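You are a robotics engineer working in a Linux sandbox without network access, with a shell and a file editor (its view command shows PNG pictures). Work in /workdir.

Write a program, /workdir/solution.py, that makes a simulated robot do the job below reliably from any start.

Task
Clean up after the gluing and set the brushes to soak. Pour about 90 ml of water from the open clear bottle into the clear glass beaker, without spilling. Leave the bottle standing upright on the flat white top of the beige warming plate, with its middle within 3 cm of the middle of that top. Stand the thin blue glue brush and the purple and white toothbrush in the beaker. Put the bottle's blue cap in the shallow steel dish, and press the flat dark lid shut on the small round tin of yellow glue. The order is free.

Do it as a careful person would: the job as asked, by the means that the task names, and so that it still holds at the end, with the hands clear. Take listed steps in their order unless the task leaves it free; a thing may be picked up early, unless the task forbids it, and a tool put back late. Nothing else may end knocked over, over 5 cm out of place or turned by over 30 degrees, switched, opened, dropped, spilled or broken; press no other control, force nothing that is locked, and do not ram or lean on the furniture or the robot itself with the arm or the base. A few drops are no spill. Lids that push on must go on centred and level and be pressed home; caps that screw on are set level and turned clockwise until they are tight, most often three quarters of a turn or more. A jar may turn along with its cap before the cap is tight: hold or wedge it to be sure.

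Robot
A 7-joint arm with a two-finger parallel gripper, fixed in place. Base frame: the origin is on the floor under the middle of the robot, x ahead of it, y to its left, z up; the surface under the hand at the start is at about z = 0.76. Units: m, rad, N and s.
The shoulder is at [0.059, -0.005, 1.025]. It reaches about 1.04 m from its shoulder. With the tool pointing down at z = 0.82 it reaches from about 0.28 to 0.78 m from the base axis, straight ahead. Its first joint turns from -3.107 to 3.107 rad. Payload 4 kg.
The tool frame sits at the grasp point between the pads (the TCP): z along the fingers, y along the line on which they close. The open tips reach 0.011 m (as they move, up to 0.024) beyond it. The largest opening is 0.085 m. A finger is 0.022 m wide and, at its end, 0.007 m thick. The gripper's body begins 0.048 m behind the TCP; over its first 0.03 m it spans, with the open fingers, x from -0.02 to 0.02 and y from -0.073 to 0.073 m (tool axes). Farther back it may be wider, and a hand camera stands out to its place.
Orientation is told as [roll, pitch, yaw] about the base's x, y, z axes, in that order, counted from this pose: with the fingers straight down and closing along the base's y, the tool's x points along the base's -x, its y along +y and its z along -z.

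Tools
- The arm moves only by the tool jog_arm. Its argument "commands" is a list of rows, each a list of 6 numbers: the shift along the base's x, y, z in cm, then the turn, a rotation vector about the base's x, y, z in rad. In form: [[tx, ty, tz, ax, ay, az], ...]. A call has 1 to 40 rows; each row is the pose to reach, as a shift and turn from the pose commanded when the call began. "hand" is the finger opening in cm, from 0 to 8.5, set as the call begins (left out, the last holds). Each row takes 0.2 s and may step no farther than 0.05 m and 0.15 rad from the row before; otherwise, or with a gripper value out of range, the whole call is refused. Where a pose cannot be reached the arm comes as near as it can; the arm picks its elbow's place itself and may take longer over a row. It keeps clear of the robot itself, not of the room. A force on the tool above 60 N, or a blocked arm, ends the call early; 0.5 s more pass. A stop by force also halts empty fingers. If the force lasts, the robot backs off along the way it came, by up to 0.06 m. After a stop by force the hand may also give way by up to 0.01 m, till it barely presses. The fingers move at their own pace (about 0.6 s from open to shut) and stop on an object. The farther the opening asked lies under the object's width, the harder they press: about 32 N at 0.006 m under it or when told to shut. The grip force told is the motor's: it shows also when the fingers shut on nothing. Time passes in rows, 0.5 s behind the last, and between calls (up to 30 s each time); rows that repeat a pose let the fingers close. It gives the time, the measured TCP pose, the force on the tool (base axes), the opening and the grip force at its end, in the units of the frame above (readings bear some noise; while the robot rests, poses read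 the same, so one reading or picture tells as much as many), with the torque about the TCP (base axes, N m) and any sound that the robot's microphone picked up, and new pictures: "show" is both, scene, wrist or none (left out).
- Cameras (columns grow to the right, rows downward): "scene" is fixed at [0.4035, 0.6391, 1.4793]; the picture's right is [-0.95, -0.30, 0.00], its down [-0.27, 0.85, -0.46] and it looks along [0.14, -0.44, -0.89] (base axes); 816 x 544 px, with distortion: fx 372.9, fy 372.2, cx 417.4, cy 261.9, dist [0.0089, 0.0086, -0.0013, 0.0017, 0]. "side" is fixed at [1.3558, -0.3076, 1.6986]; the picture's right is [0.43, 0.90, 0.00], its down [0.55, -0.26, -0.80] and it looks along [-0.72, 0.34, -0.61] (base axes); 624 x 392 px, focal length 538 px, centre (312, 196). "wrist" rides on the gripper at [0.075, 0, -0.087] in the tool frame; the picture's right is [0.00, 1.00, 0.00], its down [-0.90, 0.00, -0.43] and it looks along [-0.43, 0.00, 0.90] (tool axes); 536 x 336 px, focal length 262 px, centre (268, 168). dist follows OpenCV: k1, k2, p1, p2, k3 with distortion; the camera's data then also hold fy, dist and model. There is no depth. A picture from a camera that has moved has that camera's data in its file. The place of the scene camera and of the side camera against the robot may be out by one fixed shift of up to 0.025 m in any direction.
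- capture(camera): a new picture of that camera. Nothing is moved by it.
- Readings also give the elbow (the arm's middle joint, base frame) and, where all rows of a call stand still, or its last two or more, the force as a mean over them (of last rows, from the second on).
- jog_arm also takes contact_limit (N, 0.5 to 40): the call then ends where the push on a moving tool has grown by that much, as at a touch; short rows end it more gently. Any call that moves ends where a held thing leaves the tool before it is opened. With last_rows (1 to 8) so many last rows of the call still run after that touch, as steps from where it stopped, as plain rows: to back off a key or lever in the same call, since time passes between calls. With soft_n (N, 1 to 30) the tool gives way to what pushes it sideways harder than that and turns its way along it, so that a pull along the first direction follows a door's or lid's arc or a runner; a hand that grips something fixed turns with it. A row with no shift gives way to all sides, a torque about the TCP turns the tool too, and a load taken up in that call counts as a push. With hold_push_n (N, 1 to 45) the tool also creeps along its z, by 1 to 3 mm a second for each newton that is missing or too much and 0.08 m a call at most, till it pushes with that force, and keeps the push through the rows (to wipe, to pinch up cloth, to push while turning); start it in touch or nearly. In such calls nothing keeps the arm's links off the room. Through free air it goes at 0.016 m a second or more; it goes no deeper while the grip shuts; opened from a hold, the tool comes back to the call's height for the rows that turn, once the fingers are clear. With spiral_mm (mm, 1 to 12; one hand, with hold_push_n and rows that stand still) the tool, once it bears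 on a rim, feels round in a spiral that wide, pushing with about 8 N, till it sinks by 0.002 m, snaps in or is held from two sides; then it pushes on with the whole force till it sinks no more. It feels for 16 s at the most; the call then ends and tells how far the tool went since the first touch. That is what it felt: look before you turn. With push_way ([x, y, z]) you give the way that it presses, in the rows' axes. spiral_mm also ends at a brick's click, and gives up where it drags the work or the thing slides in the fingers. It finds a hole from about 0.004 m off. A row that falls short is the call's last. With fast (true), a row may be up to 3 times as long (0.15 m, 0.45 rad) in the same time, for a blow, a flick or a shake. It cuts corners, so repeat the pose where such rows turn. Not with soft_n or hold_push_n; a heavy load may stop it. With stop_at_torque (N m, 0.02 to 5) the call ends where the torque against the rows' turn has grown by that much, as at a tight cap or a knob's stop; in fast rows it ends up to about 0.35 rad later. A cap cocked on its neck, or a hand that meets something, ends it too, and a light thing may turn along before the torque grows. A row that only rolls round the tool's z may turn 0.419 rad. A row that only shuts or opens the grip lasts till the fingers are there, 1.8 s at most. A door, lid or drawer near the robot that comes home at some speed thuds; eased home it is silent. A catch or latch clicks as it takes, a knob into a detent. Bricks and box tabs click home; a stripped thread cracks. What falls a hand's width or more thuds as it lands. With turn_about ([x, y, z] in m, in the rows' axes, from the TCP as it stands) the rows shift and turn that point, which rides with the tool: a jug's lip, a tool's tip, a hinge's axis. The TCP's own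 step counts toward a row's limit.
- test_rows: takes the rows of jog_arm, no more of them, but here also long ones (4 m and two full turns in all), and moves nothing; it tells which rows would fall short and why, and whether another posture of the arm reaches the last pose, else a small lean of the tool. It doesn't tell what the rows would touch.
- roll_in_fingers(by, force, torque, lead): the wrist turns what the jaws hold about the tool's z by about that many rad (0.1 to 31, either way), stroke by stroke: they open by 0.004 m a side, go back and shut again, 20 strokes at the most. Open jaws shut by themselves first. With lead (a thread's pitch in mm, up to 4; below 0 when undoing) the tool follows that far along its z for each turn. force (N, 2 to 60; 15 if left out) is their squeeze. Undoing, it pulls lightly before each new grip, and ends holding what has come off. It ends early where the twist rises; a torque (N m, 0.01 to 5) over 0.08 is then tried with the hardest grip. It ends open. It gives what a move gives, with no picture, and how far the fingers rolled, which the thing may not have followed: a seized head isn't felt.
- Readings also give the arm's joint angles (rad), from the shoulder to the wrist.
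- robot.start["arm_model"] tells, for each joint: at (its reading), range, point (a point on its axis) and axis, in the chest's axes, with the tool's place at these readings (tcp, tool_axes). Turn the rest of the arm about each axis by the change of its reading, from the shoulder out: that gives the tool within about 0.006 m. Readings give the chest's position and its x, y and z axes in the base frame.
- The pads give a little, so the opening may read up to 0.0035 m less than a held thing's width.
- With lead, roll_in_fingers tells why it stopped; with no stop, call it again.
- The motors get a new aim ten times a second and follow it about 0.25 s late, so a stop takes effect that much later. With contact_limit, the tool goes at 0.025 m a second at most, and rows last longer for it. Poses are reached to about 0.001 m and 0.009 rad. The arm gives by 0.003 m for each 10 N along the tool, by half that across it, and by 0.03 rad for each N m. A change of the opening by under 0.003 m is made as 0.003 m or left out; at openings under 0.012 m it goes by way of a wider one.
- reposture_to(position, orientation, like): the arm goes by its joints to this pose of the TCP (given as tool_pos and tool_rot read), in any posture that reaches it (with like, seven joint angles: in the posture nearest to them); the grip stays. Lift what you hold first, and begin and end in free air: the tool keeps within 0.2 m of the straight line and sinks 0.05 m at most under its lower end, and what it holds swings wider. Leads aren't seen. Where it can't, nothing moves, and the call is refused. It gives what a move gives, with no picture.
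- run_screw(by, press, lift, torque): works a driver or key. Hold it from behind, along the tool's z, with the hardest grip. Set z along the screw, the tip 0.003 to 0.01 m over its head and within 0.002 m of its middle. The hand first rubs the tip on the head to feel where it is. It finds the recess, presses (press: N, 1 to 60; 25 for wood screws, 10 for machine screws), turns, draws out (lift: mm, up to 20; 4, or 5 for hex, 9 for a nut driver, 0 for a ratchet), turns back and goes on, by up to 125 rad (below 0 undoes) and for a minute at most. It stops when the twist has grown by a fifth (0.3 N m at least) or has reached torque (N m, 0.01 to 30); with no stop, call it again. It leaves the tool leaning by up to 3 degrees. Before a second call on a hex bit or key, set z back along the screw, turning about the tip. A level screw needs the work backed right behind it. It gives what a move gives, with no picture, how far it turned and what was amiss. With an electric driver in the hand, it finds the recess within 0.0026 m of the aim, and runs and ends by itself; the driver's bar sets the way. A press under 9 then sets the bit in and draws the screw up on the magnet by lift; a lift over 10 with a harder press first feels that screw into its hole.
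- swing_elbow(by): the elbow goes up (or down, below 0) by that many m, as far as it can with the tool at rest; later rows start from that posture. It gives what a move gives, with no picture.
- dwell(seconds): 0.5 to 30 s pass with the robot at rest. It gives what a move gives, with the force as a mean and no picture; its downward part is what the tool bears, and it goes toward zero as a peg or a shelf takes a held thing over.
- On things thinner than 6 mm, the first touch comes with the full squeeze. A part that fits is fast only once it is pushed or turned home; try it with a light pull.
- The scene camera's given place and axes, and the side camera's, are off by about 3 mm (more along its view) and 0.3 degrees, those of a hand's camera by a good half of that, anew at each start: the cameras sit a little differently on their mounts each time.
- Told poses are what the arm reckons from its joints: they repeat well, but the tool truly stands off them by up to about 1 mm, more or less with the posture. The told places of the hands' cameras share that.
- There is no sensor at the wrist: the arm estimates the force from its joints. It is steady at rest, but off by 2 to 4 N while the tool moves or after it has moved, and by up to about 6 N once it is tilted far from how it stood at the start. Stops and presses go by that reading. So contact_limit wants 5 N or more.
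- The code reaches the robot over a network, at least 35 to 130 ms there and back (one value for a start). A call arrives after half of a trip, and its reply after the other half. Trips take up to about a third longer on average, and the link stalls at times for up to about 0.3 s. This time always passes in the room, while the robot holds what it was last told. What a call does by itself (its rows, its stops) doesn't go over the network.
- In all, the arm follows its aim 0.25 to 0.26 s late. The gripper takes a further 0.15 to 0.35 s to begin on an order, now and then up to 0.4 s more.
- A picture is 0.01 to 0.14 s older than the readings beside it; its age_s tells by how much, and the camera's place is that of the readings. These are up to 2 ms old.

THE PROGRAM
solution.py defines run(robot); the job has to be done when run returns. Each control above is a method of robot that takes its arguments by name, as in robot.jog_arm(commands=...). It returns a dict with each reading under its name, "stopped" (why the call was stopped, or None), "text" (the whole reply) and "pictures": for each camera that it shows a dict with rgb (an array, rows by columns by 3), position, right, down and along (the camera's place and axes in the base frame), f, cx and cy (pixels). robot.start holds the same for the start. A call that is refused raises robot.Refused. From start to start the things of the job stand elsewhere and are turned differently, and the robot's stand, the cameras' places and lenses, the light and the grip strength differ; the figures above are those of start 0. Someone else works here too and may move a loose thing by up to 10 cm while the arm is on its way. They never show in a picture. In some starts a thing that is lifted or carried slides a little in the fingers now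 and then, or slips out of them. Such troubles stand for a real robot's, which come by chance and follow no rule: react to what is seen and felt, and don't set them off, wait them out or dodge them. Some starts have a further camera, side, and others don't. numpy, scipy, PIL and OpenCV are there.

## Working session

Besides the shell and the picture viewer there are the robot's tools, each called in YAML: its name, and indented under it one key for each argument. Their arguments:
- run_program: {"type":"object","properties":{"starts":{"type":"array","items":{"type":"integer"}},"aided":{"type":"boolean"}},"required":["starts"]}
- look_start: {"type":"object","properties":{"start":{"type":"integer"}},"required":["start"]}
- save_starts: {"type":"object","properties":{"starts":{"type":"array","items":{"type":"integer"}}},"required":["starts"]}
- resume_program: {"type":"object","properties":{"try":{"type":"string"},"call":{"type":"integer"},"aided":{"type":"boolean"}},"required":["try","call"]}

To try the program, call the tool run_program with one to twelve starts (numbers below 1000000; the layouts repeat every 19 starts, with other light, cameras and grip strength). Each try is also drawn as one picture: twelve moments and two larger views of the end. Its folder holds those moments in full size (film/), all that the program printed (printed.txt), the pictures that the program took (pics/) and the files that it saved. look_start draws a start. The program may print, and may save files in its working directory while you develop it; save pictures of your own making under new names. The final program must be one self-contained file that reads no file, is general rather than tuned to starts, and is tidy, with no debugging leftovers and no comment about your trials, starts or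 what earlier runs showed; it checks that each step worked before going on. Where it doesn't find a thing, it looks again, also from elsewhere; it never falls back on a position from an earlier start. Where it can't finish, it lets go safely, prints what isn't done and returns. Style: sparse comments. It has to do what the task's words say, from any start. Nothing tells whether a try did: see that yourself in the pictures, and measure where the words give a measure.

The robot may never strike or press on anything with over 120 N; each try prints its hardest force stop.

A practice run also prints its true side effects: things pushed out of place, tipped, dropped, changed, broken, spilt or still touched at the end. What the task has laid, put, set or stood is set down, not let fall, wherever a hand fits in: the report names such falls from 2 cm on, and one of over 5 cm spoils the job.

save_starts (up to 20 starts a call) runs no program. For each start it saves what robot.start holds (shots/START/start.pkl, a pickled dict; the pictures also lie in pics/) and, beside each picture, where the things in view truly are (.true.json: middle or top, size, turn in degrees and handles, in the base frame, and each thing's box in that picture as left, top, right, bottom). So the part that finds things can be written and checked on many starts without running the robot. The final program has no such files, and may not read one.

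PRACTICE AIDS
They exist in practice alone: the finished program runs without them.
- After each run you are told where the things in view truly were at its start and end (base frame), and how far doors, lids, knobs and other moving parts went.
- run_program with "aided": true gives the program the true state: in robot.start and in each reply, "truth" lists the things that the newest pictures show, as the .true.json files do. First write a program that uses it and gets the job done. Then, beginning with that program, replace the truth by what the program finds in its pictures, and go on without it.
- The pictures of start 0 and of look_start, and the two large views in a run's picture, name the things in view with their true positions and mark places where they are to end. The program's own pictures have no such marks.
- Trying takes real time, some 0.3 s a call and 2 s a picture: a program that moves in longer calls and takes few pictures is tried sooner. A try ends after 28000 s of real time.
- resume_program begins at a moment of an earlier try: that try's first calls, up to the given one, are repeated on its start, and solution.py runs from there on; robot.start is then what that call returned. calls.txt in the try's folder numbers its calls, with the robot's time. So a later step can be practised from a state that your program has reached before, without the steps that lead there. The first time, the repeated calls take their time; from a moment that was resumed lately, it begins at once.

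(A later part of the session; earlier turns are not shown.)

View /workdir/v/s.jpg

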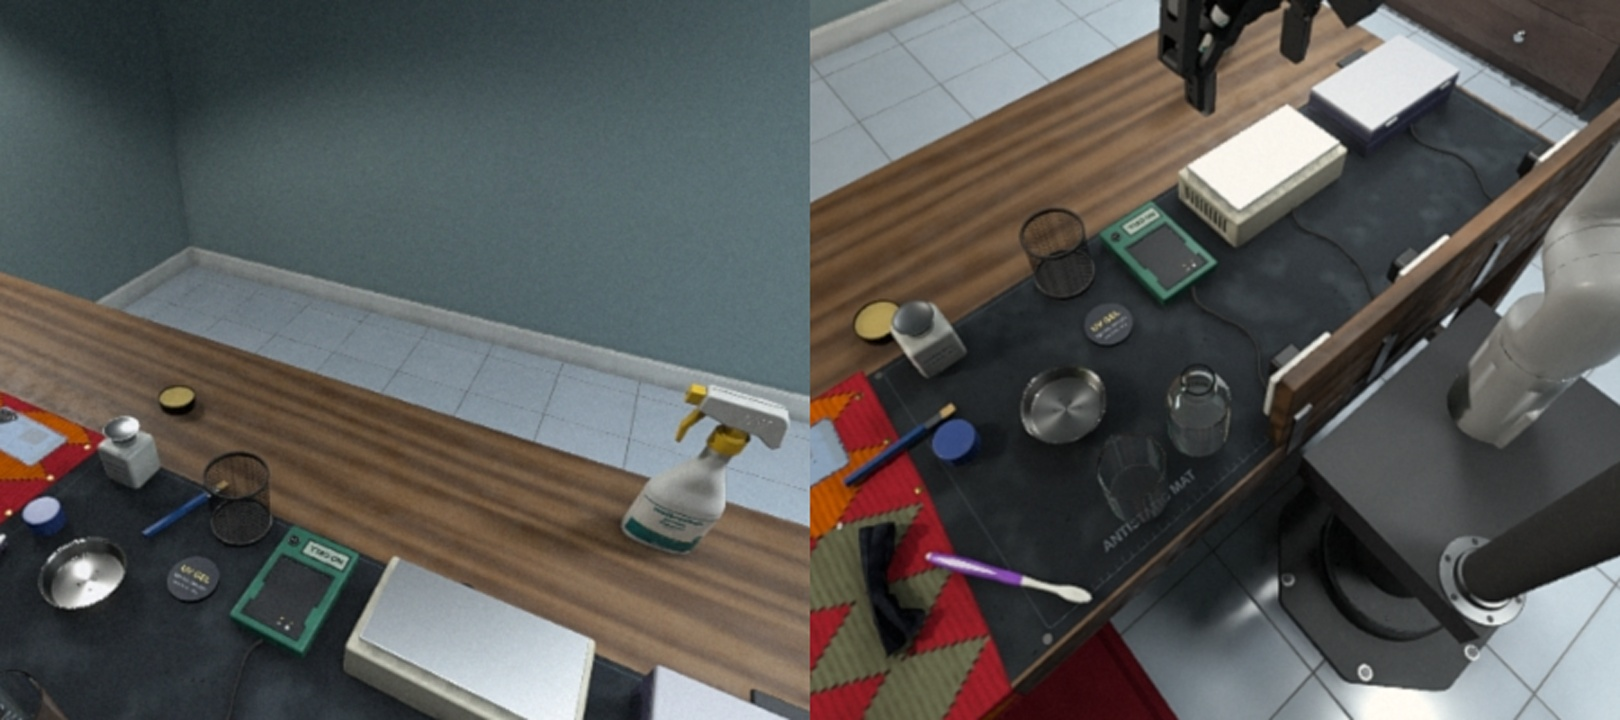

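```bash
cd /workdir && wc -l src/*.py exp/*.py && cat src/a_head.py src/b_kin.py src/c_view.py
```

```text
   134 src/a_head.py
   117 src/b_kin.py
    99 src/base0.py
   115 src/c_view.py
   358 src/d_find.py
   131 src/e_arm.py
   180 src/f_bench.py
   136 src/g_hand.py
   284 src/h_job.py
    38 exp/dev.py
    24 exp/e1.py
    22 exp/e2.py
    45 exp/e3.py
    10 exp/e4.py
    12 exp/e5.py
    15 exp/e6.py
    35 exp/e7.py
    26 exp/e8.py
    83 exp/old_c_arm.py
   323 exp/old_f_job.py
    14 exp/r1.py
  2201 total
"""Pour the rinse water, park the bottle, soak the brushes, put the cap away and shut the glue tin."""
import copy
from collections import namedtuple

import cv2
import numpy as np
from scipy import ndimage, optimize, signal
from scipy.spatial.transform import Rotation

TABLE = 0.76
UP = np.array([0.0, 0.0, 1.0])
TOOL_DOWN = np.diag([-1.0, 1.0, -1.0])
POLE = np.array([-0.035, 0.158])
CAMERA_AT = np.array([0.075, 0.0, -0.087])
CAMERA_TILT = 0.4456
CAMERA_AXES = np.array([[0.0, 1.0, 0.0], [-0.9024, 0.0, -0.431], [-0.431, 0.0, 0.9024]])


class Failed(Exception):
    """A step did not work."""


class NoWay(Failed):
    """The arm can't get there without touching something."""


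# ---------------------------------------------------------------- geometry

def turn(vector):
    vector = np.asarray(vector, float)
    return Rotation.from_rotvec(vector.reshape(-1, 3)).as_matrix().reshape(vector.shape[:-1] + (3, 3))


def turn_of(matrix):
    return Rotation.from_matrix(matrix.reshape(-1, 3, 3)).as_rotvec().reshape(matrix.shape[:-1])


def about_z(angle):
    return turn(np.multiply.outer(angle, UP))


def about_y(angle):
    return turn(np.multiply.outer(angle, [0.0, 1.0, 0.0]))


def heading(angle):
    return np.stack([np.cos(angle), np.sin(angle), np.zeros_like(angle, float)], -1)


def bearing(vector):
    return np.arctan2(vector[..., 1], vector[..., 0])


def wrap(angle):
    return (angle + np.pi) % (2 * np.pi) - np.pi


def norm(vector):
    return np.linalg.norm(vector, axis=-1)


def unit(vector):
    return vector / np.maximum(norm(vector), 1e-12)[..., None]


def apply(matrix, vector):
    return (matrix @ np.asarray(vector, float)[..., None])[..., 0]


def flipped(matrix):
    return np.swapaxes(matrix, -1, -2)


def at_height(xy, height):
    return np.array([xy[0], xy[1], TABLE]) + np.multiply.outer(height, UP)


def hand_frame(head, lean):
    """Tool axes with the camera on the side of `head` and the fingers leaning that way."""
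    return about_z(head) @ about_y(-np.asarray(lean, float)) @ np.diag([1.0, -1.0, -1.0])


def grid(*axes):
    return [a.ravel() for a in np.meshgrid(*axes, indexing="ij")]


def between(a, b, count):
    """Poses on the straight way from a to b, without a itself."""
    spin = turn_of(b[1] @ flipped(a[1]))
    return [(a[0] + (b[0] - a[0]) * s, turn(spin * s) @ a[1]) for s in np.arange(1, count + 1) / count]


def line(a, b, step=0.04, angle=0.12):
    spin = norm(turn_of(b[1] @ flipped(a[1])))
    return between(a, b, max(1, int(np.ceil(max(np.max(norm(b[0] - a[0])) / step, np.max(spin) / angle)))))


def route(poses, step=0.04, angle=0.12):
    return [poses[0]] + [p for a, b in zip(poses, poses[1:]) for p in line(a, b, step, angle)]


def raised(pose, by):
    return pose[0] + np.multiply.outer(by, UP), pose[1]


def backed(pose, by):
    return pose[0] - by * pose[1][..., 2], pose[1]


def nodded(pose, by):
    """The hand leans less by that angle."""
    return pose[0], pose[1] @ about_y(-np.asarray(by))


def shifted(pose, xy):
    return pose[0] + [xy[0], xy[1], 0], pose[1]


def compose(a, b):
    return a[0] + apply(a[1], b[0]), a[1] @ b[1]


def inverse(pose):
    return -apply(flipped(pose[1]), pose[0]), flipped(pose[1])


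def take(pose, index):
    return pose[0][index] if pose[0].ndim > 1 else pose[0], pose[1][index] if pose[1].ndim > 2 else pose[1]


def sighting(frame, point, depth, right=0.0, up=0.0):
    """The tool pose from which the hand camera sees the point that far off its middle."""
    ray = np.stack(np.broadcast_arrays(right, -up, 1.0), -1) @ CAMERA_AXES
    return point - apply(frame, CAMERA_AT + depth * ray), frame

# ---------------------------------------------------------------- arm model

class Kinematics:
    """Works on many postures at once."""

    def __init__(self, start):
        model, chest = start["arm_model"], np.array(start["chest position"])
        self.at, self.limits = np.array(model["at"]), np.array(model["range"])
        self.points, self.axes = np.array(model["point"]) + chest, unit(np.array(model["axis"], float))
        self.tcp, self.frame = np.array(model["tcp"]) + chest, np.array(model["tool_axes"]).T
        self.skew = np.array([np.cross(np.eye(3), a) for a in self.axes])
        self.shoulder = np.r_[self.points[0, :2], self.points[1, 2]]
        self.lengths = norm(np.diff([self.shoulder, self.points[3], self.points[5], self.tcp], axis=0))

    def forward(self, q):
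        sine, versine = np.sin(q - self.at)[..., None, None], 1 - np.cos(q - self.at)[..., None, None]
        turns = np.eye(3) + sine * self.skew + versine * (self.skew @ self.skew)
        frame, shift = np.broadcast_to(np.eye(3), (len(q), 3, 3)), np.zeros((len(q), 3))
        points, axes = np.empty((len(q), 7, 3)), np.empty((len(q), 7, 3))
        for j in range(7):
            points[:, j], axes[:, j] = frame @ self.points[j] + shift, frame @ self.axes[j]
            frame = frame @ turns[:, j]
            shift = points[:, j] - frame @ self.points[j]
        return frame @ self.tcp + shift, frame @ self.frame, points, axes

    def track(self, q, pose, rounds=3):
        """Least joint motion to the pose, as the arm's own controller makes it."""
        for n in range(rounds + 1):
            tcp, frame, points, axes = self.forward(q)
            spin = 0.5 * np.cross(flipped(frame), flipped(np.broadcast_to(pose[1], frame.shape))).sum(1)
            error = np.concatenate([pose[0] - tcp, 0.3 * spin], -1)
            if n == rounds:
                return q, norm(error), points
            jacobian = np.concatenate([np.cross(axes, tcp[:, None] - points), 0.3 * axes], -1)
            step = apply(jacobian, np.linalg.solve(flipped(jacobian) @ jacobian + 2e-5 * np.eye(6), error[..., None])[..., 0])
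            q = q + step * np.minimum(1, 0.5 / np.maximum(np.abs(step).max(1), 1e-9))[:, None]

    def posture(self, pose, swivel):
        """Joint angles for the pose with the elbow swung out of the upright plane by `swivel`."""
        upper, fore, hand = self.lengths
        reach = pose[0] - hand * pose[1][..., 2] - self.shoulder
        reach = np.broadcast_to(reach, (len(swivel), 3))
        way, length = unit(reach), np.clip(norm(reach), 0.15, upper + fore - 1e-3)
        along = (upper ** 2 - fore ** 2 + length ** 2) / (2 * length)
        out = apply(turn(way * swivel[:, None]), unit(UP - way * way[:, 2:]))
        elbow = way * along[:, None] + out * np.sqrt(upper ** 2 - along ** 2)[:, None]
        side = np.where(np.cos(bearing(elbow) - bearing(reach)) < 0, -1, 1)
        q1, q2 = bearing(elbow * side[:, None]), side * np.arccos(elbow[:, 2] / upper)
        frame = about_z(q1) @ about_y(q2)
        forearm = apply(flipped(frame), unit(reach - elbow))
        q3, q4 = -bearing(forearm), np.arccos(forearm[:, 2])
        rest = flipped(frame @ about_z(-q3) @ about_y(q4)) @ pose[1] @ about_z(np.pi)
        q5, q6 = -bearing(rest[..., 2]), np.arccos(np.clip(rest[:, 2, 2], -1, 1))
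        q7 = -np.arctan2(rest[:, 2, 1], -rest[:, 2, 0])
        return self.track(np.stack([q1, q2, q3, q4, q5, q6, q7], -1), pose, 4)[0]

    def slack(self, q):
        return np.minimum(q - self.limits[:, 0], self.limits[:, 1] - q).min(-1)


def tip_reach(gap):
    """How far the finger tips stand beyond the TCP."""
    return np.sqrt(0.057 ** 2 - (gap / 2 - 0.005) ** 2) - 0.0322


def hand_balls(gap):
    """Balls (x, y, z, radius in the tool frame) that cover the hand."""
    tip, half = tip_reach(gap), gap / 2
    balls = [(0, 0, z, 0.046) for z in (-0.115, -0.15, -0.19, -0.23, -0.27)]
    balls += [(0, 0, -0.075, 0.028), (0.055, 0, -0.11, 0.018), (0, 0, -0.31, 0.062)]
    for s in (-1, 1):
        balls += [(x, s * (half + 0.004), tip - z, 0.006) for x in (-0.006, 0.006) for z in (0.006, 0.016, 0.027)]
        balls += [(0, s * (half + 0.014), tip - 0.044, 0.018), (0, s * (half / 2 + 0.033), tip / 2 - 0.061, 0.021),
                  (0, s * (half / 4 + 0.043), -0.076, 0.022), (0, s * 0.028, -0.08, 0.028),
                  (0.079, s * 0.011, -0.091, 0.022), (-0.044, s * 0.011, -0.091, 0.023),
                  (0.06, s * 0.031, -0.14, 0.023), (0.06, s * 0.01, -0.14, 0.023)]
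    return np.array(balls)


class Room:
    """What stands on the bench: fixtures as a field of distances, loose things as upright cylinders."""

    def __init__(self):
        self.cylinders, self.field, self.low, self.cell = {}, np.ones((2, 2, 2)), np.zeros(3), 0.005

    def furnish(self, patch, heights):
        heights = ndimage.maximum_filter(heights, 2)[::2, ::2]
        self.low, self.cell = at_height(patch.low, 0.0), 2 * patch.cell
        if heights.any():
            empty = heights[..., None] <= np.arange(0, 0.4, self.cell)
            self.field = ndimage.distance_transform_edt(empty, sampling=self.cell).astype(np.float32)

    def clearance(self, centres, radii, skip=()):
        index = np.moveaxis((centres - self.low) / self.cell, -1, 0)
        gap = ndimage.map_coordinates(self.field, index, order=1, mode="nearest")
        for name, parts in self.cylinders.items():
            for xy, radius, top in parts if name not in skip else ():
                flat = np.hypot(centres[..., 0] - xy[0], centres[..., 1] - xy[1]) - radius
                high = centres[..., 2] - TABLE - top
                outside = np.hypot(np.maximum(flat, 0), np.maximum(high, 0))
                gap = np.minimum(gap, outside + np.minimum(np.maximum(flat, high), 0))
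        return (gap - radii).min(-1)

    def hand_clearance(self, pose, balls, skip=()):
        centres = pose[0][..., None, :] + balls[:, :3] @ flipped(pose[1])
        big = balls[:, 3] > 0.015
        floor = (centres[..., big, 2] - balls[big, 3]).min(-1) - TABLE + 0.01
        return np.minimum(self.clearance(centres, balls[:, 3], skip), floor)

    def arm_clearance(self, points):
        s = np.linspace(0, 1, 6)[:, None]
        upper = points[:, 1, None] * (1 - s[2:]) + points[:, 3, None] * s[2:]
        fore = points[:, 3, None] * (1 - s[1:]) + points[:, 5, None] * s[1:]
        centres = np.concatenate([upper, fore], 1)
        pole = norm(centres[..., :2] - POLE).min(1) - 0.11
        return np.min([self.clearance(centres, 0.06, ["arm"]), centres[..., 2].min(1) - TABLE - 0.16, pole], 0)


# ---------------------------------------------------------------- pictures

class Patch:
    """A level grid over the bench; rows run along x, columns along y."""

    def __init__(self, low, high, cell):
        self.low, self.cell = np.array(low, float), cell
        self.shape = tuple(np.round((np.array(high) - self.low) / cell).astype(int) + 1)

    @classmethod
    def around(cls, xy, half, cell):
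        return cls(np.array(xy[:2]) - half, np.array(xy[:2]) + half, cell)

    def place(self, index):
        return self.low + np.array(index, float) * self.cell

    def places(self):
        return self.place(np.moveaxis(np.indices(self.shape), 0, -1))

    def peak(self, score):
        """Place and value of the highest score, between the cells."""
        index = np.array(np.unravel_index(np.argmax(score), score.shape))
        near = np.pad(score, 1, mode="edge")[index[0]:index[0] + 3, index[1]:index[1] + 3]
        shift = [0.5 * (a - c) / min(a - 2 * b + c, -1e-9) for a, b, c in (near[:, 1], near[1])]
        return self.place(index + np.clip(shift, -0.5, 0.5)), float(near[1, 1])


class View:
    """A picture of the hand camera, without the fingers."""

    def __init__(self, picture, pose, gap):
        self.rgb = np.ascontiguousarray(picture["rgb"]).astype(np.float32)
        self.position = np.array(picture["position"], float)
        axes = np.array([picture["right"], picture["down"], picture["along"]], float)
        self.focal = picture["f"]
        lens = np.array([[self.focal, 0, picture["cx"] - 0.5], [0, self.focal, picture["cy"] - 0.5], [0, 0, 1]])
        self.matrix = lens @ axes
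        self.free = np.ones(self.rgb.shape[:2], np.float32)
        for outline in finger_outlines(gap):
            self.hide(pose[0] + outline @ pose[1].T)

    def hide(self, points):
        cv2.fillConvexPoly(self.free, cv2.convexHull(np.round(self.pixels(points)).astype(np.int32)), 0)

    def without(self, points):
        other = copy.copy(self)
        other.free = self.free.copy()
        other.hide(points)
        return other

    def pixels(self, points):
        local = (points - self.position) @ self.matrix.T
        return local[..., :2] / np.maximum(local[..., 2:], 1e-3)

    def flat(self, image, patch, height):
        """The picture as it would lie on a level plane at that height."""
        origin = at_height(patch.low, height) - self.position
        warp = self.matrix @ np.array([[0, patch.cell, 0], [patch.cell, 0, 0], origin]).T
        return cv2.warpPerspective(image, warp, patch.shape[::-1], flags=cv2.INTER_LINEAR | cv2.WARP_INVERSE_MAP)

    def seen(self, patch, height):
        return (self.flat(self.free, patch, height) > 0.99).astype(np.float32)

    @staticmethod
    def sample(image, pixels):
        rows = pixels.astype(np.float32).reshape(-1, pixels.shape[-2], 2)
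        values = cv2.remap(image, rows[..., 0], rows[..., 1], cv2.INTER_LINEAR)
        return values.reshape(pixels.shape[:-1] + image.shape[2:])

    def at(self, image, points):
        return self.sample(image, self.pixels(points))


def finger_outlines(gap):
    tip, half = tip_reach(gap), gap / 2
    parts = [(0.013, half - 0.002, half + 0.01, tip - 0.04, tip + 0.002),
             (0.015, half - 0.002, half + 0.03, tip - 0.052, tip - 0.036),
             (0.021, half * 0.8, half + 0.04, -0.065, tip - 0.053), (0.02, 0, 0.06, -0.08, -0.06)]
    return [np.stack(grid([-x, x], [s * a, s * b], [c, d]), -1) for x, a, b, c, d in parts for s in (-1, 1)]


def edge_field(image, floor):
    """Twice the direction of the edge at each cell, as a vector that is long where the edge is clear."""
    dx, dy = (cv2.Scharr(image, -1, a, 1 - a, scale=1 / 32) for a in (0, 1))
    xx, yy, xy = (cv2.GaussianBlur((a * b).mean(-1), (0, 0), 0.8) for a, b in ((dx, dx), (dy, dy), (dx, dy)))
    return (xx - yy) / (xx + yy + floor ** 2), 2 * xy / (xx + yy + floor ** 2)


def ring_kernel(radius, cell, width=0.7):
    size = int(radius / cell) + 3
    x, y = np.mgrid[-size:size + 1, -size:size + 1]
    weight = np.exp(-0.5 * ((np.hypot(x, y) - radius / cell) / width) ** 2)
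    return (weight / weight.sum()).astype(np.float32), 2 * np.arctan2(y, x).astype(np.float32)


def spread(image, kernel):
    return cv2.filter2D(image, -1, kernel, borderType=cv2.BORDER_CONSTANT)


def ring_votes(views, patch, radius, height, floor=2.0):
    """Sum over the views of how well a level ring about each cell lies on edges, and the number of those views."""
    weight, angle = ring_kernel(radius, patch.cell)
    total, count = np.zeros(patch.shape, np.float32), np.zeros(patch.shape, np.float32)
    for view in views:
        seen = cv2.erode(view.seen(patch, height), np.ones((5, 5)))
        if not seen.any():
            continue
        box = ndimage.find_objects(seen.astype(int))[0]
        cosine, sine = edge_field(view.flat(view.rgb, patch, height)[box], floor)
        seen = seen[box]
        total[box] += spread(cosine * seen, weight * np.cos(angle)) + spread(sine * seen, weight * np.sin(angle))
        count[box] += spread(seen, weight)
    return total, count
```

```bash
cd /workdir && cat src/d_find.py
```

```text
# ---------------------------------------------------------------- finding things

def ramp(value, low, high):
    return np.clip((value - low) / (high - low), 0, 1)


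def blue(r, g, b):
    return ramp((b - g) / (b + 30), 0.08, 0.24) * ramp(g - r, -5, 5)


def purple(r, g, b):
    return ramp((np.minimum(r, b) - g) / (b + 30), 0.05, 0.18) * ramp(b - r, -10, 10)


def yellow(r, g, b):
    return ramp((g - b) / (g + 30), 0.12, 0.26)


def dull(r, g, b):
    return ramp((np.maximum(r, b) - np.minimum(r, b)) / (g + 30), 0.26, 0.16) * ramp(g, 200, 140)


def beige(r, g, b):
    return ramp((g - b) / (g + 30), 0.02, 0.06) * ramp(np.abs(r - g) / (g + 30), 0.12, 0.07) * ramp(g, 70, 110)


def white(r, g, b):
    return ramp(np.abs(r - b) / (g + 30), 0.16, 0.1) * ramp(g, 90, 130) * (1 - beige(r, g, b))


Round = namedtuple("Round", "radius height rings colour least")
Stick = namedtuple("Stick", "length handle width colour")

# Rings are (radius, height, weight). Lengths of a stick count from the end of its handle.
ROUND = {
    "pot": Round(0.041, 0.098, [(0.0395, 0.095, 0.6), (0.0405, 0.005, 0.4)], None, 0.42),
    "cap": Round(0.0235, 0.026, [(0.0235, 0.026, 1.0)], blue, 0.35),
    "tin": Round(0.03, 0.02, [(0.028, 0.018, 1.0)], yellow, 0.35),
    "lid": Round(0.0315, 0.008, [(0.0318, 0.0065, 1.0)], dull, 0.4),
    "dish": Round(0.051, 0.028, [(0.0505, 0.026, 0.5), (0.042, 0.008, 0.5)], None, 0.35),
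    "bottle": Round(0.035, 0.136, [(0.0155, 0.136, 0.3), (0.0184, 0.136, 0.3), (0.034, 0.088, 0.25), (0.0175, 0.112, 0.15)],
                    None, 0.3),
    "beaker": Round(0.037, 0.095, [(0.0335, 0.094, 0.75), (0.033, 0.001, 0.25)], None, 0.22),
}
STICK = {"glue brush": Stick(0.138, 0.1, 0.011, blue), "toothbrush": Stick(0.181, 0.104, 0.013, purple)}
PLATE_HALF, PLATE_HEIGHT = (0.1, 0.055), 0.074


def colour_map(views, patch, colour, height):
    """How much of the colour the views agree on at each cell of a level plane."""
    total, count = np.zeros(patch.shape, np.float32), np.zeros(patch.shape, np.float32)
    for view in views:
        total += view.flat(colour(*np.moveaxis(view.rgb, -1, 0)) * view.free, patch, height)
        count += view.flat(view.free, patch, height)
    return total / np.maximum(count, 0.5)


def round_score(views, patch, kind, lift=0.0, coloured=True):
    score = 0
    for radius, height, weight in kind.rings:
        total, count = ring_votes(views, patch, radius, height + lift)
        score = score + weight * total / np.maximum(count + min(0.15 * (len(views) - 1), 0.7), 0.75)
    if kind.colour and coloured:
        disc = np.ones((int(1.2 * kind.radius / patch.cell),) * 2, np.float32)
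        score = score * ramp(spread(colour_map(views, patch, kind.colour, kind.height + lift), disc / disc.size), -0.1, 0.5)
    return score


def bar_kernel(cell, angle, inner, outer):
    """Mean over a turned rectangle, and over the frame between it and a larger one."""
    size = int(np.hypot(*outer) / cell) + 2
    x, y = np.mgrid[-size:size + 1, -size:size + 1] * cell
    u, v = np.abs(x * np.cos(angle) + y * np.sin(angle)), np.abs(y * np.cos(angle) - x * np.sin(angle))
    core, whole = (ramp(a - u, -cell / 2, cell / 2) * ramp(b - v, -cell / 2, cell / 2) for a, b in (inner, outer))
    return (core / core.sum()).astype(np.float32), ((whole - core) / (whole - core).sum()).astype(np.float32)


def best_bar(patch, inside, around, inner, outer, angles):
    found = []
    for angle in angles:
        core, frame = bar_kernel(patch.cell, angle, inner, outer)
        xy, score = patch.peak(spread(inside, core) + spread(around, frame))
        found.append((score, angle, xy))
    return max(found, key=lambda f: f[0])


def find_bar(views, patch, maps, inner, outer):
    """Score, angle and middle of a rectangle: first roughly, then on a finer grid."""
    _, angle, xy = best_bar(patch, *maps(patch), inner, outer, np.arange(0, np.pi, 0.09))
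    near = Patch.around(xy, outer[0] + 0.02, patch.cell / 2)
    return best_bar(near, *maps(near), inner, outer, angle + np.arange(-0.07, 0.071, 0.01))


def find_stick(views, patch, kind, before=0.0):
    """Score, end of the handle and the bearing from there to the bristles (as `before` if the ends aren't in view)."""
    def maps(where):
        share = colour_map(views, where, kind.colour, 0.008)
        bridge = cv2.getStructuringElement(cv2.MORPH_ELLIPSE, (int(0.005 / where.cell) * 2 + 1,) * 2)
        return cv2.morphologyEx(share, cv2.MORPH_CLOSE, bridge), -share

    inner = np.array([kind.handle, kind.width]) / 2
    score, angle, xy = find_bar(views, patch, maps, inner, inner + [0.01, 0.006])

    def neck_contrast(way):
        along, across = np.meshgrid(inner[0] + np.arange(0.004, 0.036, 0.002), [0, -0.012, 0.012])
        points = at_height(xy, 0.008) + along[..., None] * heading(way) + across[..., None] * heading(way + np.pi / 2)
        colours = [v.at(v.rgb, points) for v in views if v.at(v.free, points).min() > 0.5]
        return np.median([np.minimum(norm(c[0] - c[1]), norm(c[0] - c[2])).mean() for c in colours]) if colours else np.nan

    ends = np.array([neck_contrast(angle), neck_contrast(angle + np.pi)])
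    angle += np.pi * (np.cos(angle - before) < 0 if np.isnan(ends).any() else np.argmax(ends))
    return score, xy - inner[0] * heading(angle)[:2], angle


def find_standing(views, xy, kind):
    """Score and points along a stick that stands in the beaker at `xy` and leans on its rim."""
    way, aside, back = grid(np.arange(72) * np.pi / 36, np.linspace(-0.024, 0.024, 7), [-0.01, 0.0, 0.01, 0.02, 0.028])
    inside = np.hypot(aside, back) < 0.03
    tip = (at_height(xy, 0.005) + aside[:, None] * heading(way + np.pi / 2) - back[:, None] * heading(way))[inside]
    axis = unit(at_height(xy, 0.097) + 0.029 * heading(way[inside]) - tip)
    points = tip[:, None] + np.linspace(0, kind.length, 24)[:, None] * axis[:, None]
    handle = points[:, int(24 * (1 - kind.handle / kind.length)) + 1:]
    total = 0
    for view in views:
        share = cv2.morphologyEx(kind.colour(*np.moveaxis(view.rgb, -1, 0)), cv2.MORPH_CLOSE, np.ones((7, 7)))
        total = total + view.at(cv2.GaussianBlur(share, (0, 0), 2.0), handle).mean(1)
    return total.max() / len(views), points[np.argmax(total)]


def find_plate(views, patch):
    def maps(where):
        return [0.5 * colour_map(views, where, colour, PLATE_HEIGHT) for colour in (white, beige)]

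    return find_bar(views, patch, maps, np.array(PLATE_HALF), np.array(PLATE_HALF) + 0.01)


def height_map(views, patch, tallest=0.2):
    """Height at which the views agree on the texture of each cell, unless its rays are better explained elsewhere."""
    textures = []
    for view in views:
        grey = np.log(view.rgb.mean(-1) + 20)
        detail = cv2.GaussianBlur(grey, (0, 0), 1.0) - cv2.GaussianBlur(grey, (0, 0), 3.0)
        free = cv2.erode(view.free, np.ones((7, 7)))
        detail = detail / np.sqrt(cv2.GaussianBlur(detail ** 2, (0, 0), 3.0) + 0.035 ** 2) * free
        textures.append(np.dstack([detail, detail ** 2, free]))
    best, heights = np.zeros(patch.shape, np.float32), np.zeros(patch.shape, np.float32)
    for height in np.arange(0, tallest, 0.004):
        total, power, count = cv2.split(sum(v.flat(t, patch, height) for v, t in zip(views, textures)))
        pairs, square = (cv2.GaussianBlur(a, (0, 0), 2.0) for a in (total ** 2 - power, count * (count - 1)))
        agreement = pairs / (square + 5)
        heights[agreement > best] = height
        best = np.maximum(best, agreement)
    sure = best > 0.2
    points, score, votes = np.c_[patch.places()[sure], TABLE + heights[sure]], best[sure], np.zeros(sure.sum())
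    for view in views:
        column, row = np.round(view.pixels(points)).astype(int).T
        inside = (column >= 0) & (column < view.free.shape[1]) & (row >= 0) & (row < view.free.shape[0])
        pixel, strongest = (row[inside], column[inside]), np.zeros_like(view.free)
        np.maximum.at(strongest, pixel, score[inside])
        first = score[inside] > 0.7 * cv2.dilate(strongest, np.ones((5, 5)))[pixel]
        votes[inside] += view.free[pixel] * (first - 0.5)
    sure[sure] = votes > 0
    return heights * sure


def find_wall(views, patch, heights):
    """Middle, facing, half length and top of the tall straight board, followed along its top for as long as its colour lasts."""
    points, tops = patch.places()[heights > 0.14], heights[heights > 0.14]
    if len(points) < 60:
        return None
    trials = [(a, np.histogram(points @ heading(a)[:2], np.arange(-1.5, 1.5, 0.004))) for a in np.arange(-1.57, 1.57, 0.02)]
    angle, (counts, edges) = max(trials, key=lambda t: ndimage.uniform_filter1d(t[1][0] * 1.0, 3).max())
    across, along = heading(angle)[:2], heading(angle + np.pi / 2)[:2]
    offset = edges[np.argmax(ndimage.uniform_filter1d(counts * 1.0, 3))] + 0.002
    own = np.abs(points @ across - offset) < 0.012
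    offset -= np.sign(offset) * 0.006
    top, sure = np.median(tops[own]), points[own] @ along
    steps = np.arange(-1.0, 1.0, 0.005)
    line_points = np.c_[offset * across + steps[:, None] * along, np.full(len(steps), TABLE + top - 0.008)]
    colours = np.array([v.at(v.rgb, line_points) for v in views]) + 10
    seen = np.array([v.at(v.free, line_points) > 0.99 for v in views])
    hues = colours / colours.sum(-1, keepdims=True)
    known = np.abs(steps[:, None] - sure).min(1) < 0.005
    alike = (norm(hues - np.median(hues[seen & known], 0)) < 0.05) & seen
    goes_on = ndimage.uniform_filter1d((alike.sum(0) + 0.1) / (seen.sum(0) + 0.1), 7) > 0.5
    parts, _ = ndimage.label(goes_on | known)
    span = steps[np.isin(parts, parts[np.searchsorted(steps, np.percentile(sure, [10, 30, 50, 70, 90]))]) & (parts > 0)]
    return offset * across + (span.min() + span.max()) / 2 * along, angle, np.ptp(span) / 2, top


def filled(heights, cell, bridge):
    """Closes the outlines in a height map to solid shapes and drops specks."""
    solid, link = np.zeros_like(heights), np.ones((int(bridge / cell),) * 2)
    for level in np.arange(0.014, heights.max(), 0.008):
        tall = heights > level
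        parts, _ = ndimage.label(cv2.dilate(tall.astype(np.uint8), link))
        for n, box in enumerate(ndimage.find_objects(parts), 1):
            cells = np.argwhere(tall[box] & (parts[box] == n)) + [box[0].start, box[1].start]
            if len(cells) * cell ** 2 > 6e-5:
                cv2.fillConvexPoly(solid, cv2.convexHull(cells[:, ::-1].astype(np.int32)), float(level) + 0.006)
    return solid


def fixtures(views, patch, movable, near):
    """Heights of all that stands about, but for the `movable` circles. The board is sought at x under `near`."""
    heights, places = height_map(views, patch), patch.places()
    apart = np.min([norm(places - xy) - radius for xy, radius in movable], 0)
    heights[apart < 0.012] = 0
    wall = find_wall(views, patch, heights * (places[..., 0] < near))
    if wall is None:
        return filled(heights, patch.cell, 0.02)
    middle, angle, half, top = wall
    ahead, aside = (places - middle) @ heading(angle)[:2], np.abs((places - middle) @ heading(angle + np.pi / 2)[:2])
    board = (ahead < 0.006) & (ahead > -0.03) & (aside < half + 0.015)
    sockets = (ahead > 0) & (ahead < 0.042) & (aside < half - 0.015)
    plugs = filled(np.minimum(heights, top) * sockets * (ahead > 0.012), patch.cell, 0.005)
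    return np.max([filled(heights * (ahead > 0.045), patch.cell, 0.02), board * (top + 0.028), plugs,
                   sockets * (apart > 0.04) * (top - 0.02)], 0)


# ---------------------------------------------------------------- close measuring

def circle(radius, height, count=48):
    return radius * heading(np.arange(count) * 2 * np.pi / count) + height * UP


def placed(pose, points):
    return pose[0] + points @ pose[1].T


def silhouette(view, pose, radius, height):
    """Outline of a low cylinder: its foot where the wall faces the camera, else its top."""
    foot = placed(pose, circle(radius, 0.0, 72))
    facing = ((foot - pose[0]) * (view.position - foot)).sum(-1) > 0
    return foot + np.where(facing, 0.0, height)[:, None] * pose[1][:, 2]


def normals(curve):
    return unit(np.roll(curve, 1, -2) - np.roll(curve, -1, -2))[..., ::-1] * [1, -1]


def trace(view, outline, spreads, reaches):
    """Offsets, each about within its spread, that lay closed curves on edges; and the share of the curves that do."""
    offsets, share = np.zeros(len(spreads)), 0.0
    for reach in reaches:
        pixels = view.pixels(outline(offsets))
        normal = normals(pixels)
        steps = np.arange(-reach, reach + 0.01, 0.2)
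        samples = pixels[..., None, :] + steps[:, None] * normal[..., None, :]
        step = 0.8 * normal[..., None, :]
        edge = norm(view.sample(view.rgb, samples + step) - view.sample(view.rgb, samples - step))
        edge = ndimage.gaussian_filter1d(ndimage.uniform_filter1d(edge, 3, -2, mode="wrap"), 3.0, -1)
        goal = (pixels * normal).sum(-1) + steps[edge.argmax(-1)]
        seen = view.sample(view.free, samples).min(-1) > 0.99
        weight = seen * ramp(edge.max(-1) - edge.min(-1), 2, 14)

        def misses(trial):
            return (view.pixels(outline(trial)) * normal).sum(-1) - goal

        offsets = optimize.least_squares(lambda t: np.r_[(weight * misses(t)).ravel(), 0.5 * t / spreads], offsets,
                                         x_scale=spreads, loss="cauchy", f_scale=0.12 * reach + 0.2).x
        share = ((weight > 0.2) & (np.abs(misses(offsets)) < 0.8)).sum() / max(seen.sum(), 20)
    return offsets, share


def lock_on(view, outline, trials):
    """The trial whose outline lies best on edges."""
    pixels = view.pixels(np.array([outline(trial) for trial in trials]))
    step, soft = 3 * normals(pixels), cv2.GaussianBlur(view.rgb, (0, 0), 1.5)
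    edge = ramp(norm(view.sample(soft, pixels + step) - view.sample(soft, pixels - step)), 3, 25)
    return trials[np.argmax((edge * view.sample(view.free, pixels)).reshape(len(trials), -1).sum(1))]


def fit_load(view, tool, name, held):
    """How the lid or the bottle truly sits in the fingers, where it may have shifted and turned; None if it isn't seen."""
    centre = placed(held, ROUND[name].height * UP)

    def slid(offsets):
        spin = about_y(offsets[3])
        return centre + offsets[:3] + spin @ (held[0] - centre), spin @ held[1]

    def outline(offsets):
        pose = compose(tool, slid(offsets))
        if name == "lid":
            return silhouette(view, pose, *ROUND[name][:2])
        return placed(pose, np.array([circle(radius, height, 72) for radius, height, _ in ROUND[name].rings[:2]]))

    spreads = np.array([0.003, 0.002, 0.003, 0.03])
    offsets, share = trace(view, outline, spreads, (7, 4, 2, 1.6))
    if share < 0.6:
        x, z, pivot = grid(np.linspace(-0.024, 0.024, 25), np.linspace(-0.016, 0.016, 17), np.linspace(-0.24, 0.24, 5))
        rough = lock_on(view, outline, np.c_[x, 0 * x, z, pivot])
        more, better = trace(view, lambda o: outline(rough + o), 2 * spreads, (9, 6, 4, 2, 1.6))
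        if better > share + 0.05:
            offsets, share = rough + more, better
    return slid(offsets) if share > 0.4 else None


def fit_ring(view, xy, radius, height):
    """Middle of a level ring, more exactly."""
    ring = at_height(xy, 0.0) + circle(radius, height, 72)
    offsets, share = trace(view, lambda o: ring + o, np.array([0.002, 0.002, 0.001]), (2.4, 1.6, 1.6))
    return xy + offsets[:2] if share > 0.4 else xy


# ---------------------------------------------------------------- water

BORE, BEAKER_FLOOR = 0.0326, 0.002
LIP = np.array([0.018, 0.0, 0.136])
TILTS = np.arange(0.7, 1.91, 0.01)


def volume_left(tilt):
    """The ml that the bottle keeps at this tilt."""
    x, z = grid(np.arange(-0.03275, 0.033, 0.0005), np.arange(0.00325, 0.136, 0.0005))
    width = 2 * np.sqrt(np.maximum(np.interp(z, [0.088, 0.112], [0.033, 0.0155]) ** 2 - x ** 2, 0))
    weir = max(h * np.cos(tilt) - 0.0155 * np.sin(tilt) for h in (0.112, 0.136)) + 0.001
    return 0.25 * (width * ramp(weir - z * np.cos(tilt) + x * np.sin(tilt), -0.0005, 0.0005)).sum()


VOLUMES = np.array([volume_left(tilt) for tilt in TILTS])


def tilt_for(left):
    return float(np.interp(-left, -VOLUMES, TILTS))


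def bottle_over(xy, head, tilt):
    """Pose of the bottle with its lip over the middle of the beaker and its wall clear of the rim."""
    down = np.linspace(0, LIP[2], 273)
    out = np.interp(down, [0.024, 0.048], [0.002, 0.017])
    over = down * np.sin(tilt) - out * np.cos(tilt) < 0.044
    drop = max((down * np.cos(tilt) + out * np.sin(tilt))[over].max(), 0.007)
    frame = about_z(head) @ about_y(tilt)
    return at_height(xy, ROUND["beaker"].height + drop + 0.008) - apply(frame, LIP), frame


def stirring(first, second, lip):
    """How far the change between two views below the lip stands out from their noise."""
    change = norm(cv2.GaussianBlur(second.rgb - first.rgb, (0, 0), 1.5))
    aside = unit(np.cross(lip - first.position, UP))
    across, down = np.meshgrid(np.linspace(-0.008, 0.008, 41), np.linspace(-0.001, 0.03, 61))
    near = first.at(change, lip + across[..., None] * aside - down[..., None] * UP)
    return np.percentile(near, 97) / (np.median(change) + 0.5)


def gauge(before, after, xy):
    """The ml in the beaker, by the far edge of what has changed between two views; and how clear that edge is."""
    heights = np.arange(0.0, 0.06, 0.00025)
    away = bearing(at_height(xy, 0.0) - after.position)
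    points = at_height(xy, heights)[:, None] + BORE * heading(away + np.linspace(-0.9, 0.9, 61))
    change = norm(cv2.GaussianBlur(after.at(after.rgb, points) - before.at(before.rgb, points), (0, 0), 1.5))
    profile = np.median(change, 1)
    fall = -ndimage.gaussian_filter1d(profile, 5.0, order=1, mode="nearest") * 12.5
    best = np.argmax(fall)
    return max(heights[best] - BEAKER_FLOOR, 0) * np.pi * BORE ** 2 * 1e6, fall[best] / (np.percentile(profile, 20) + 1)
```

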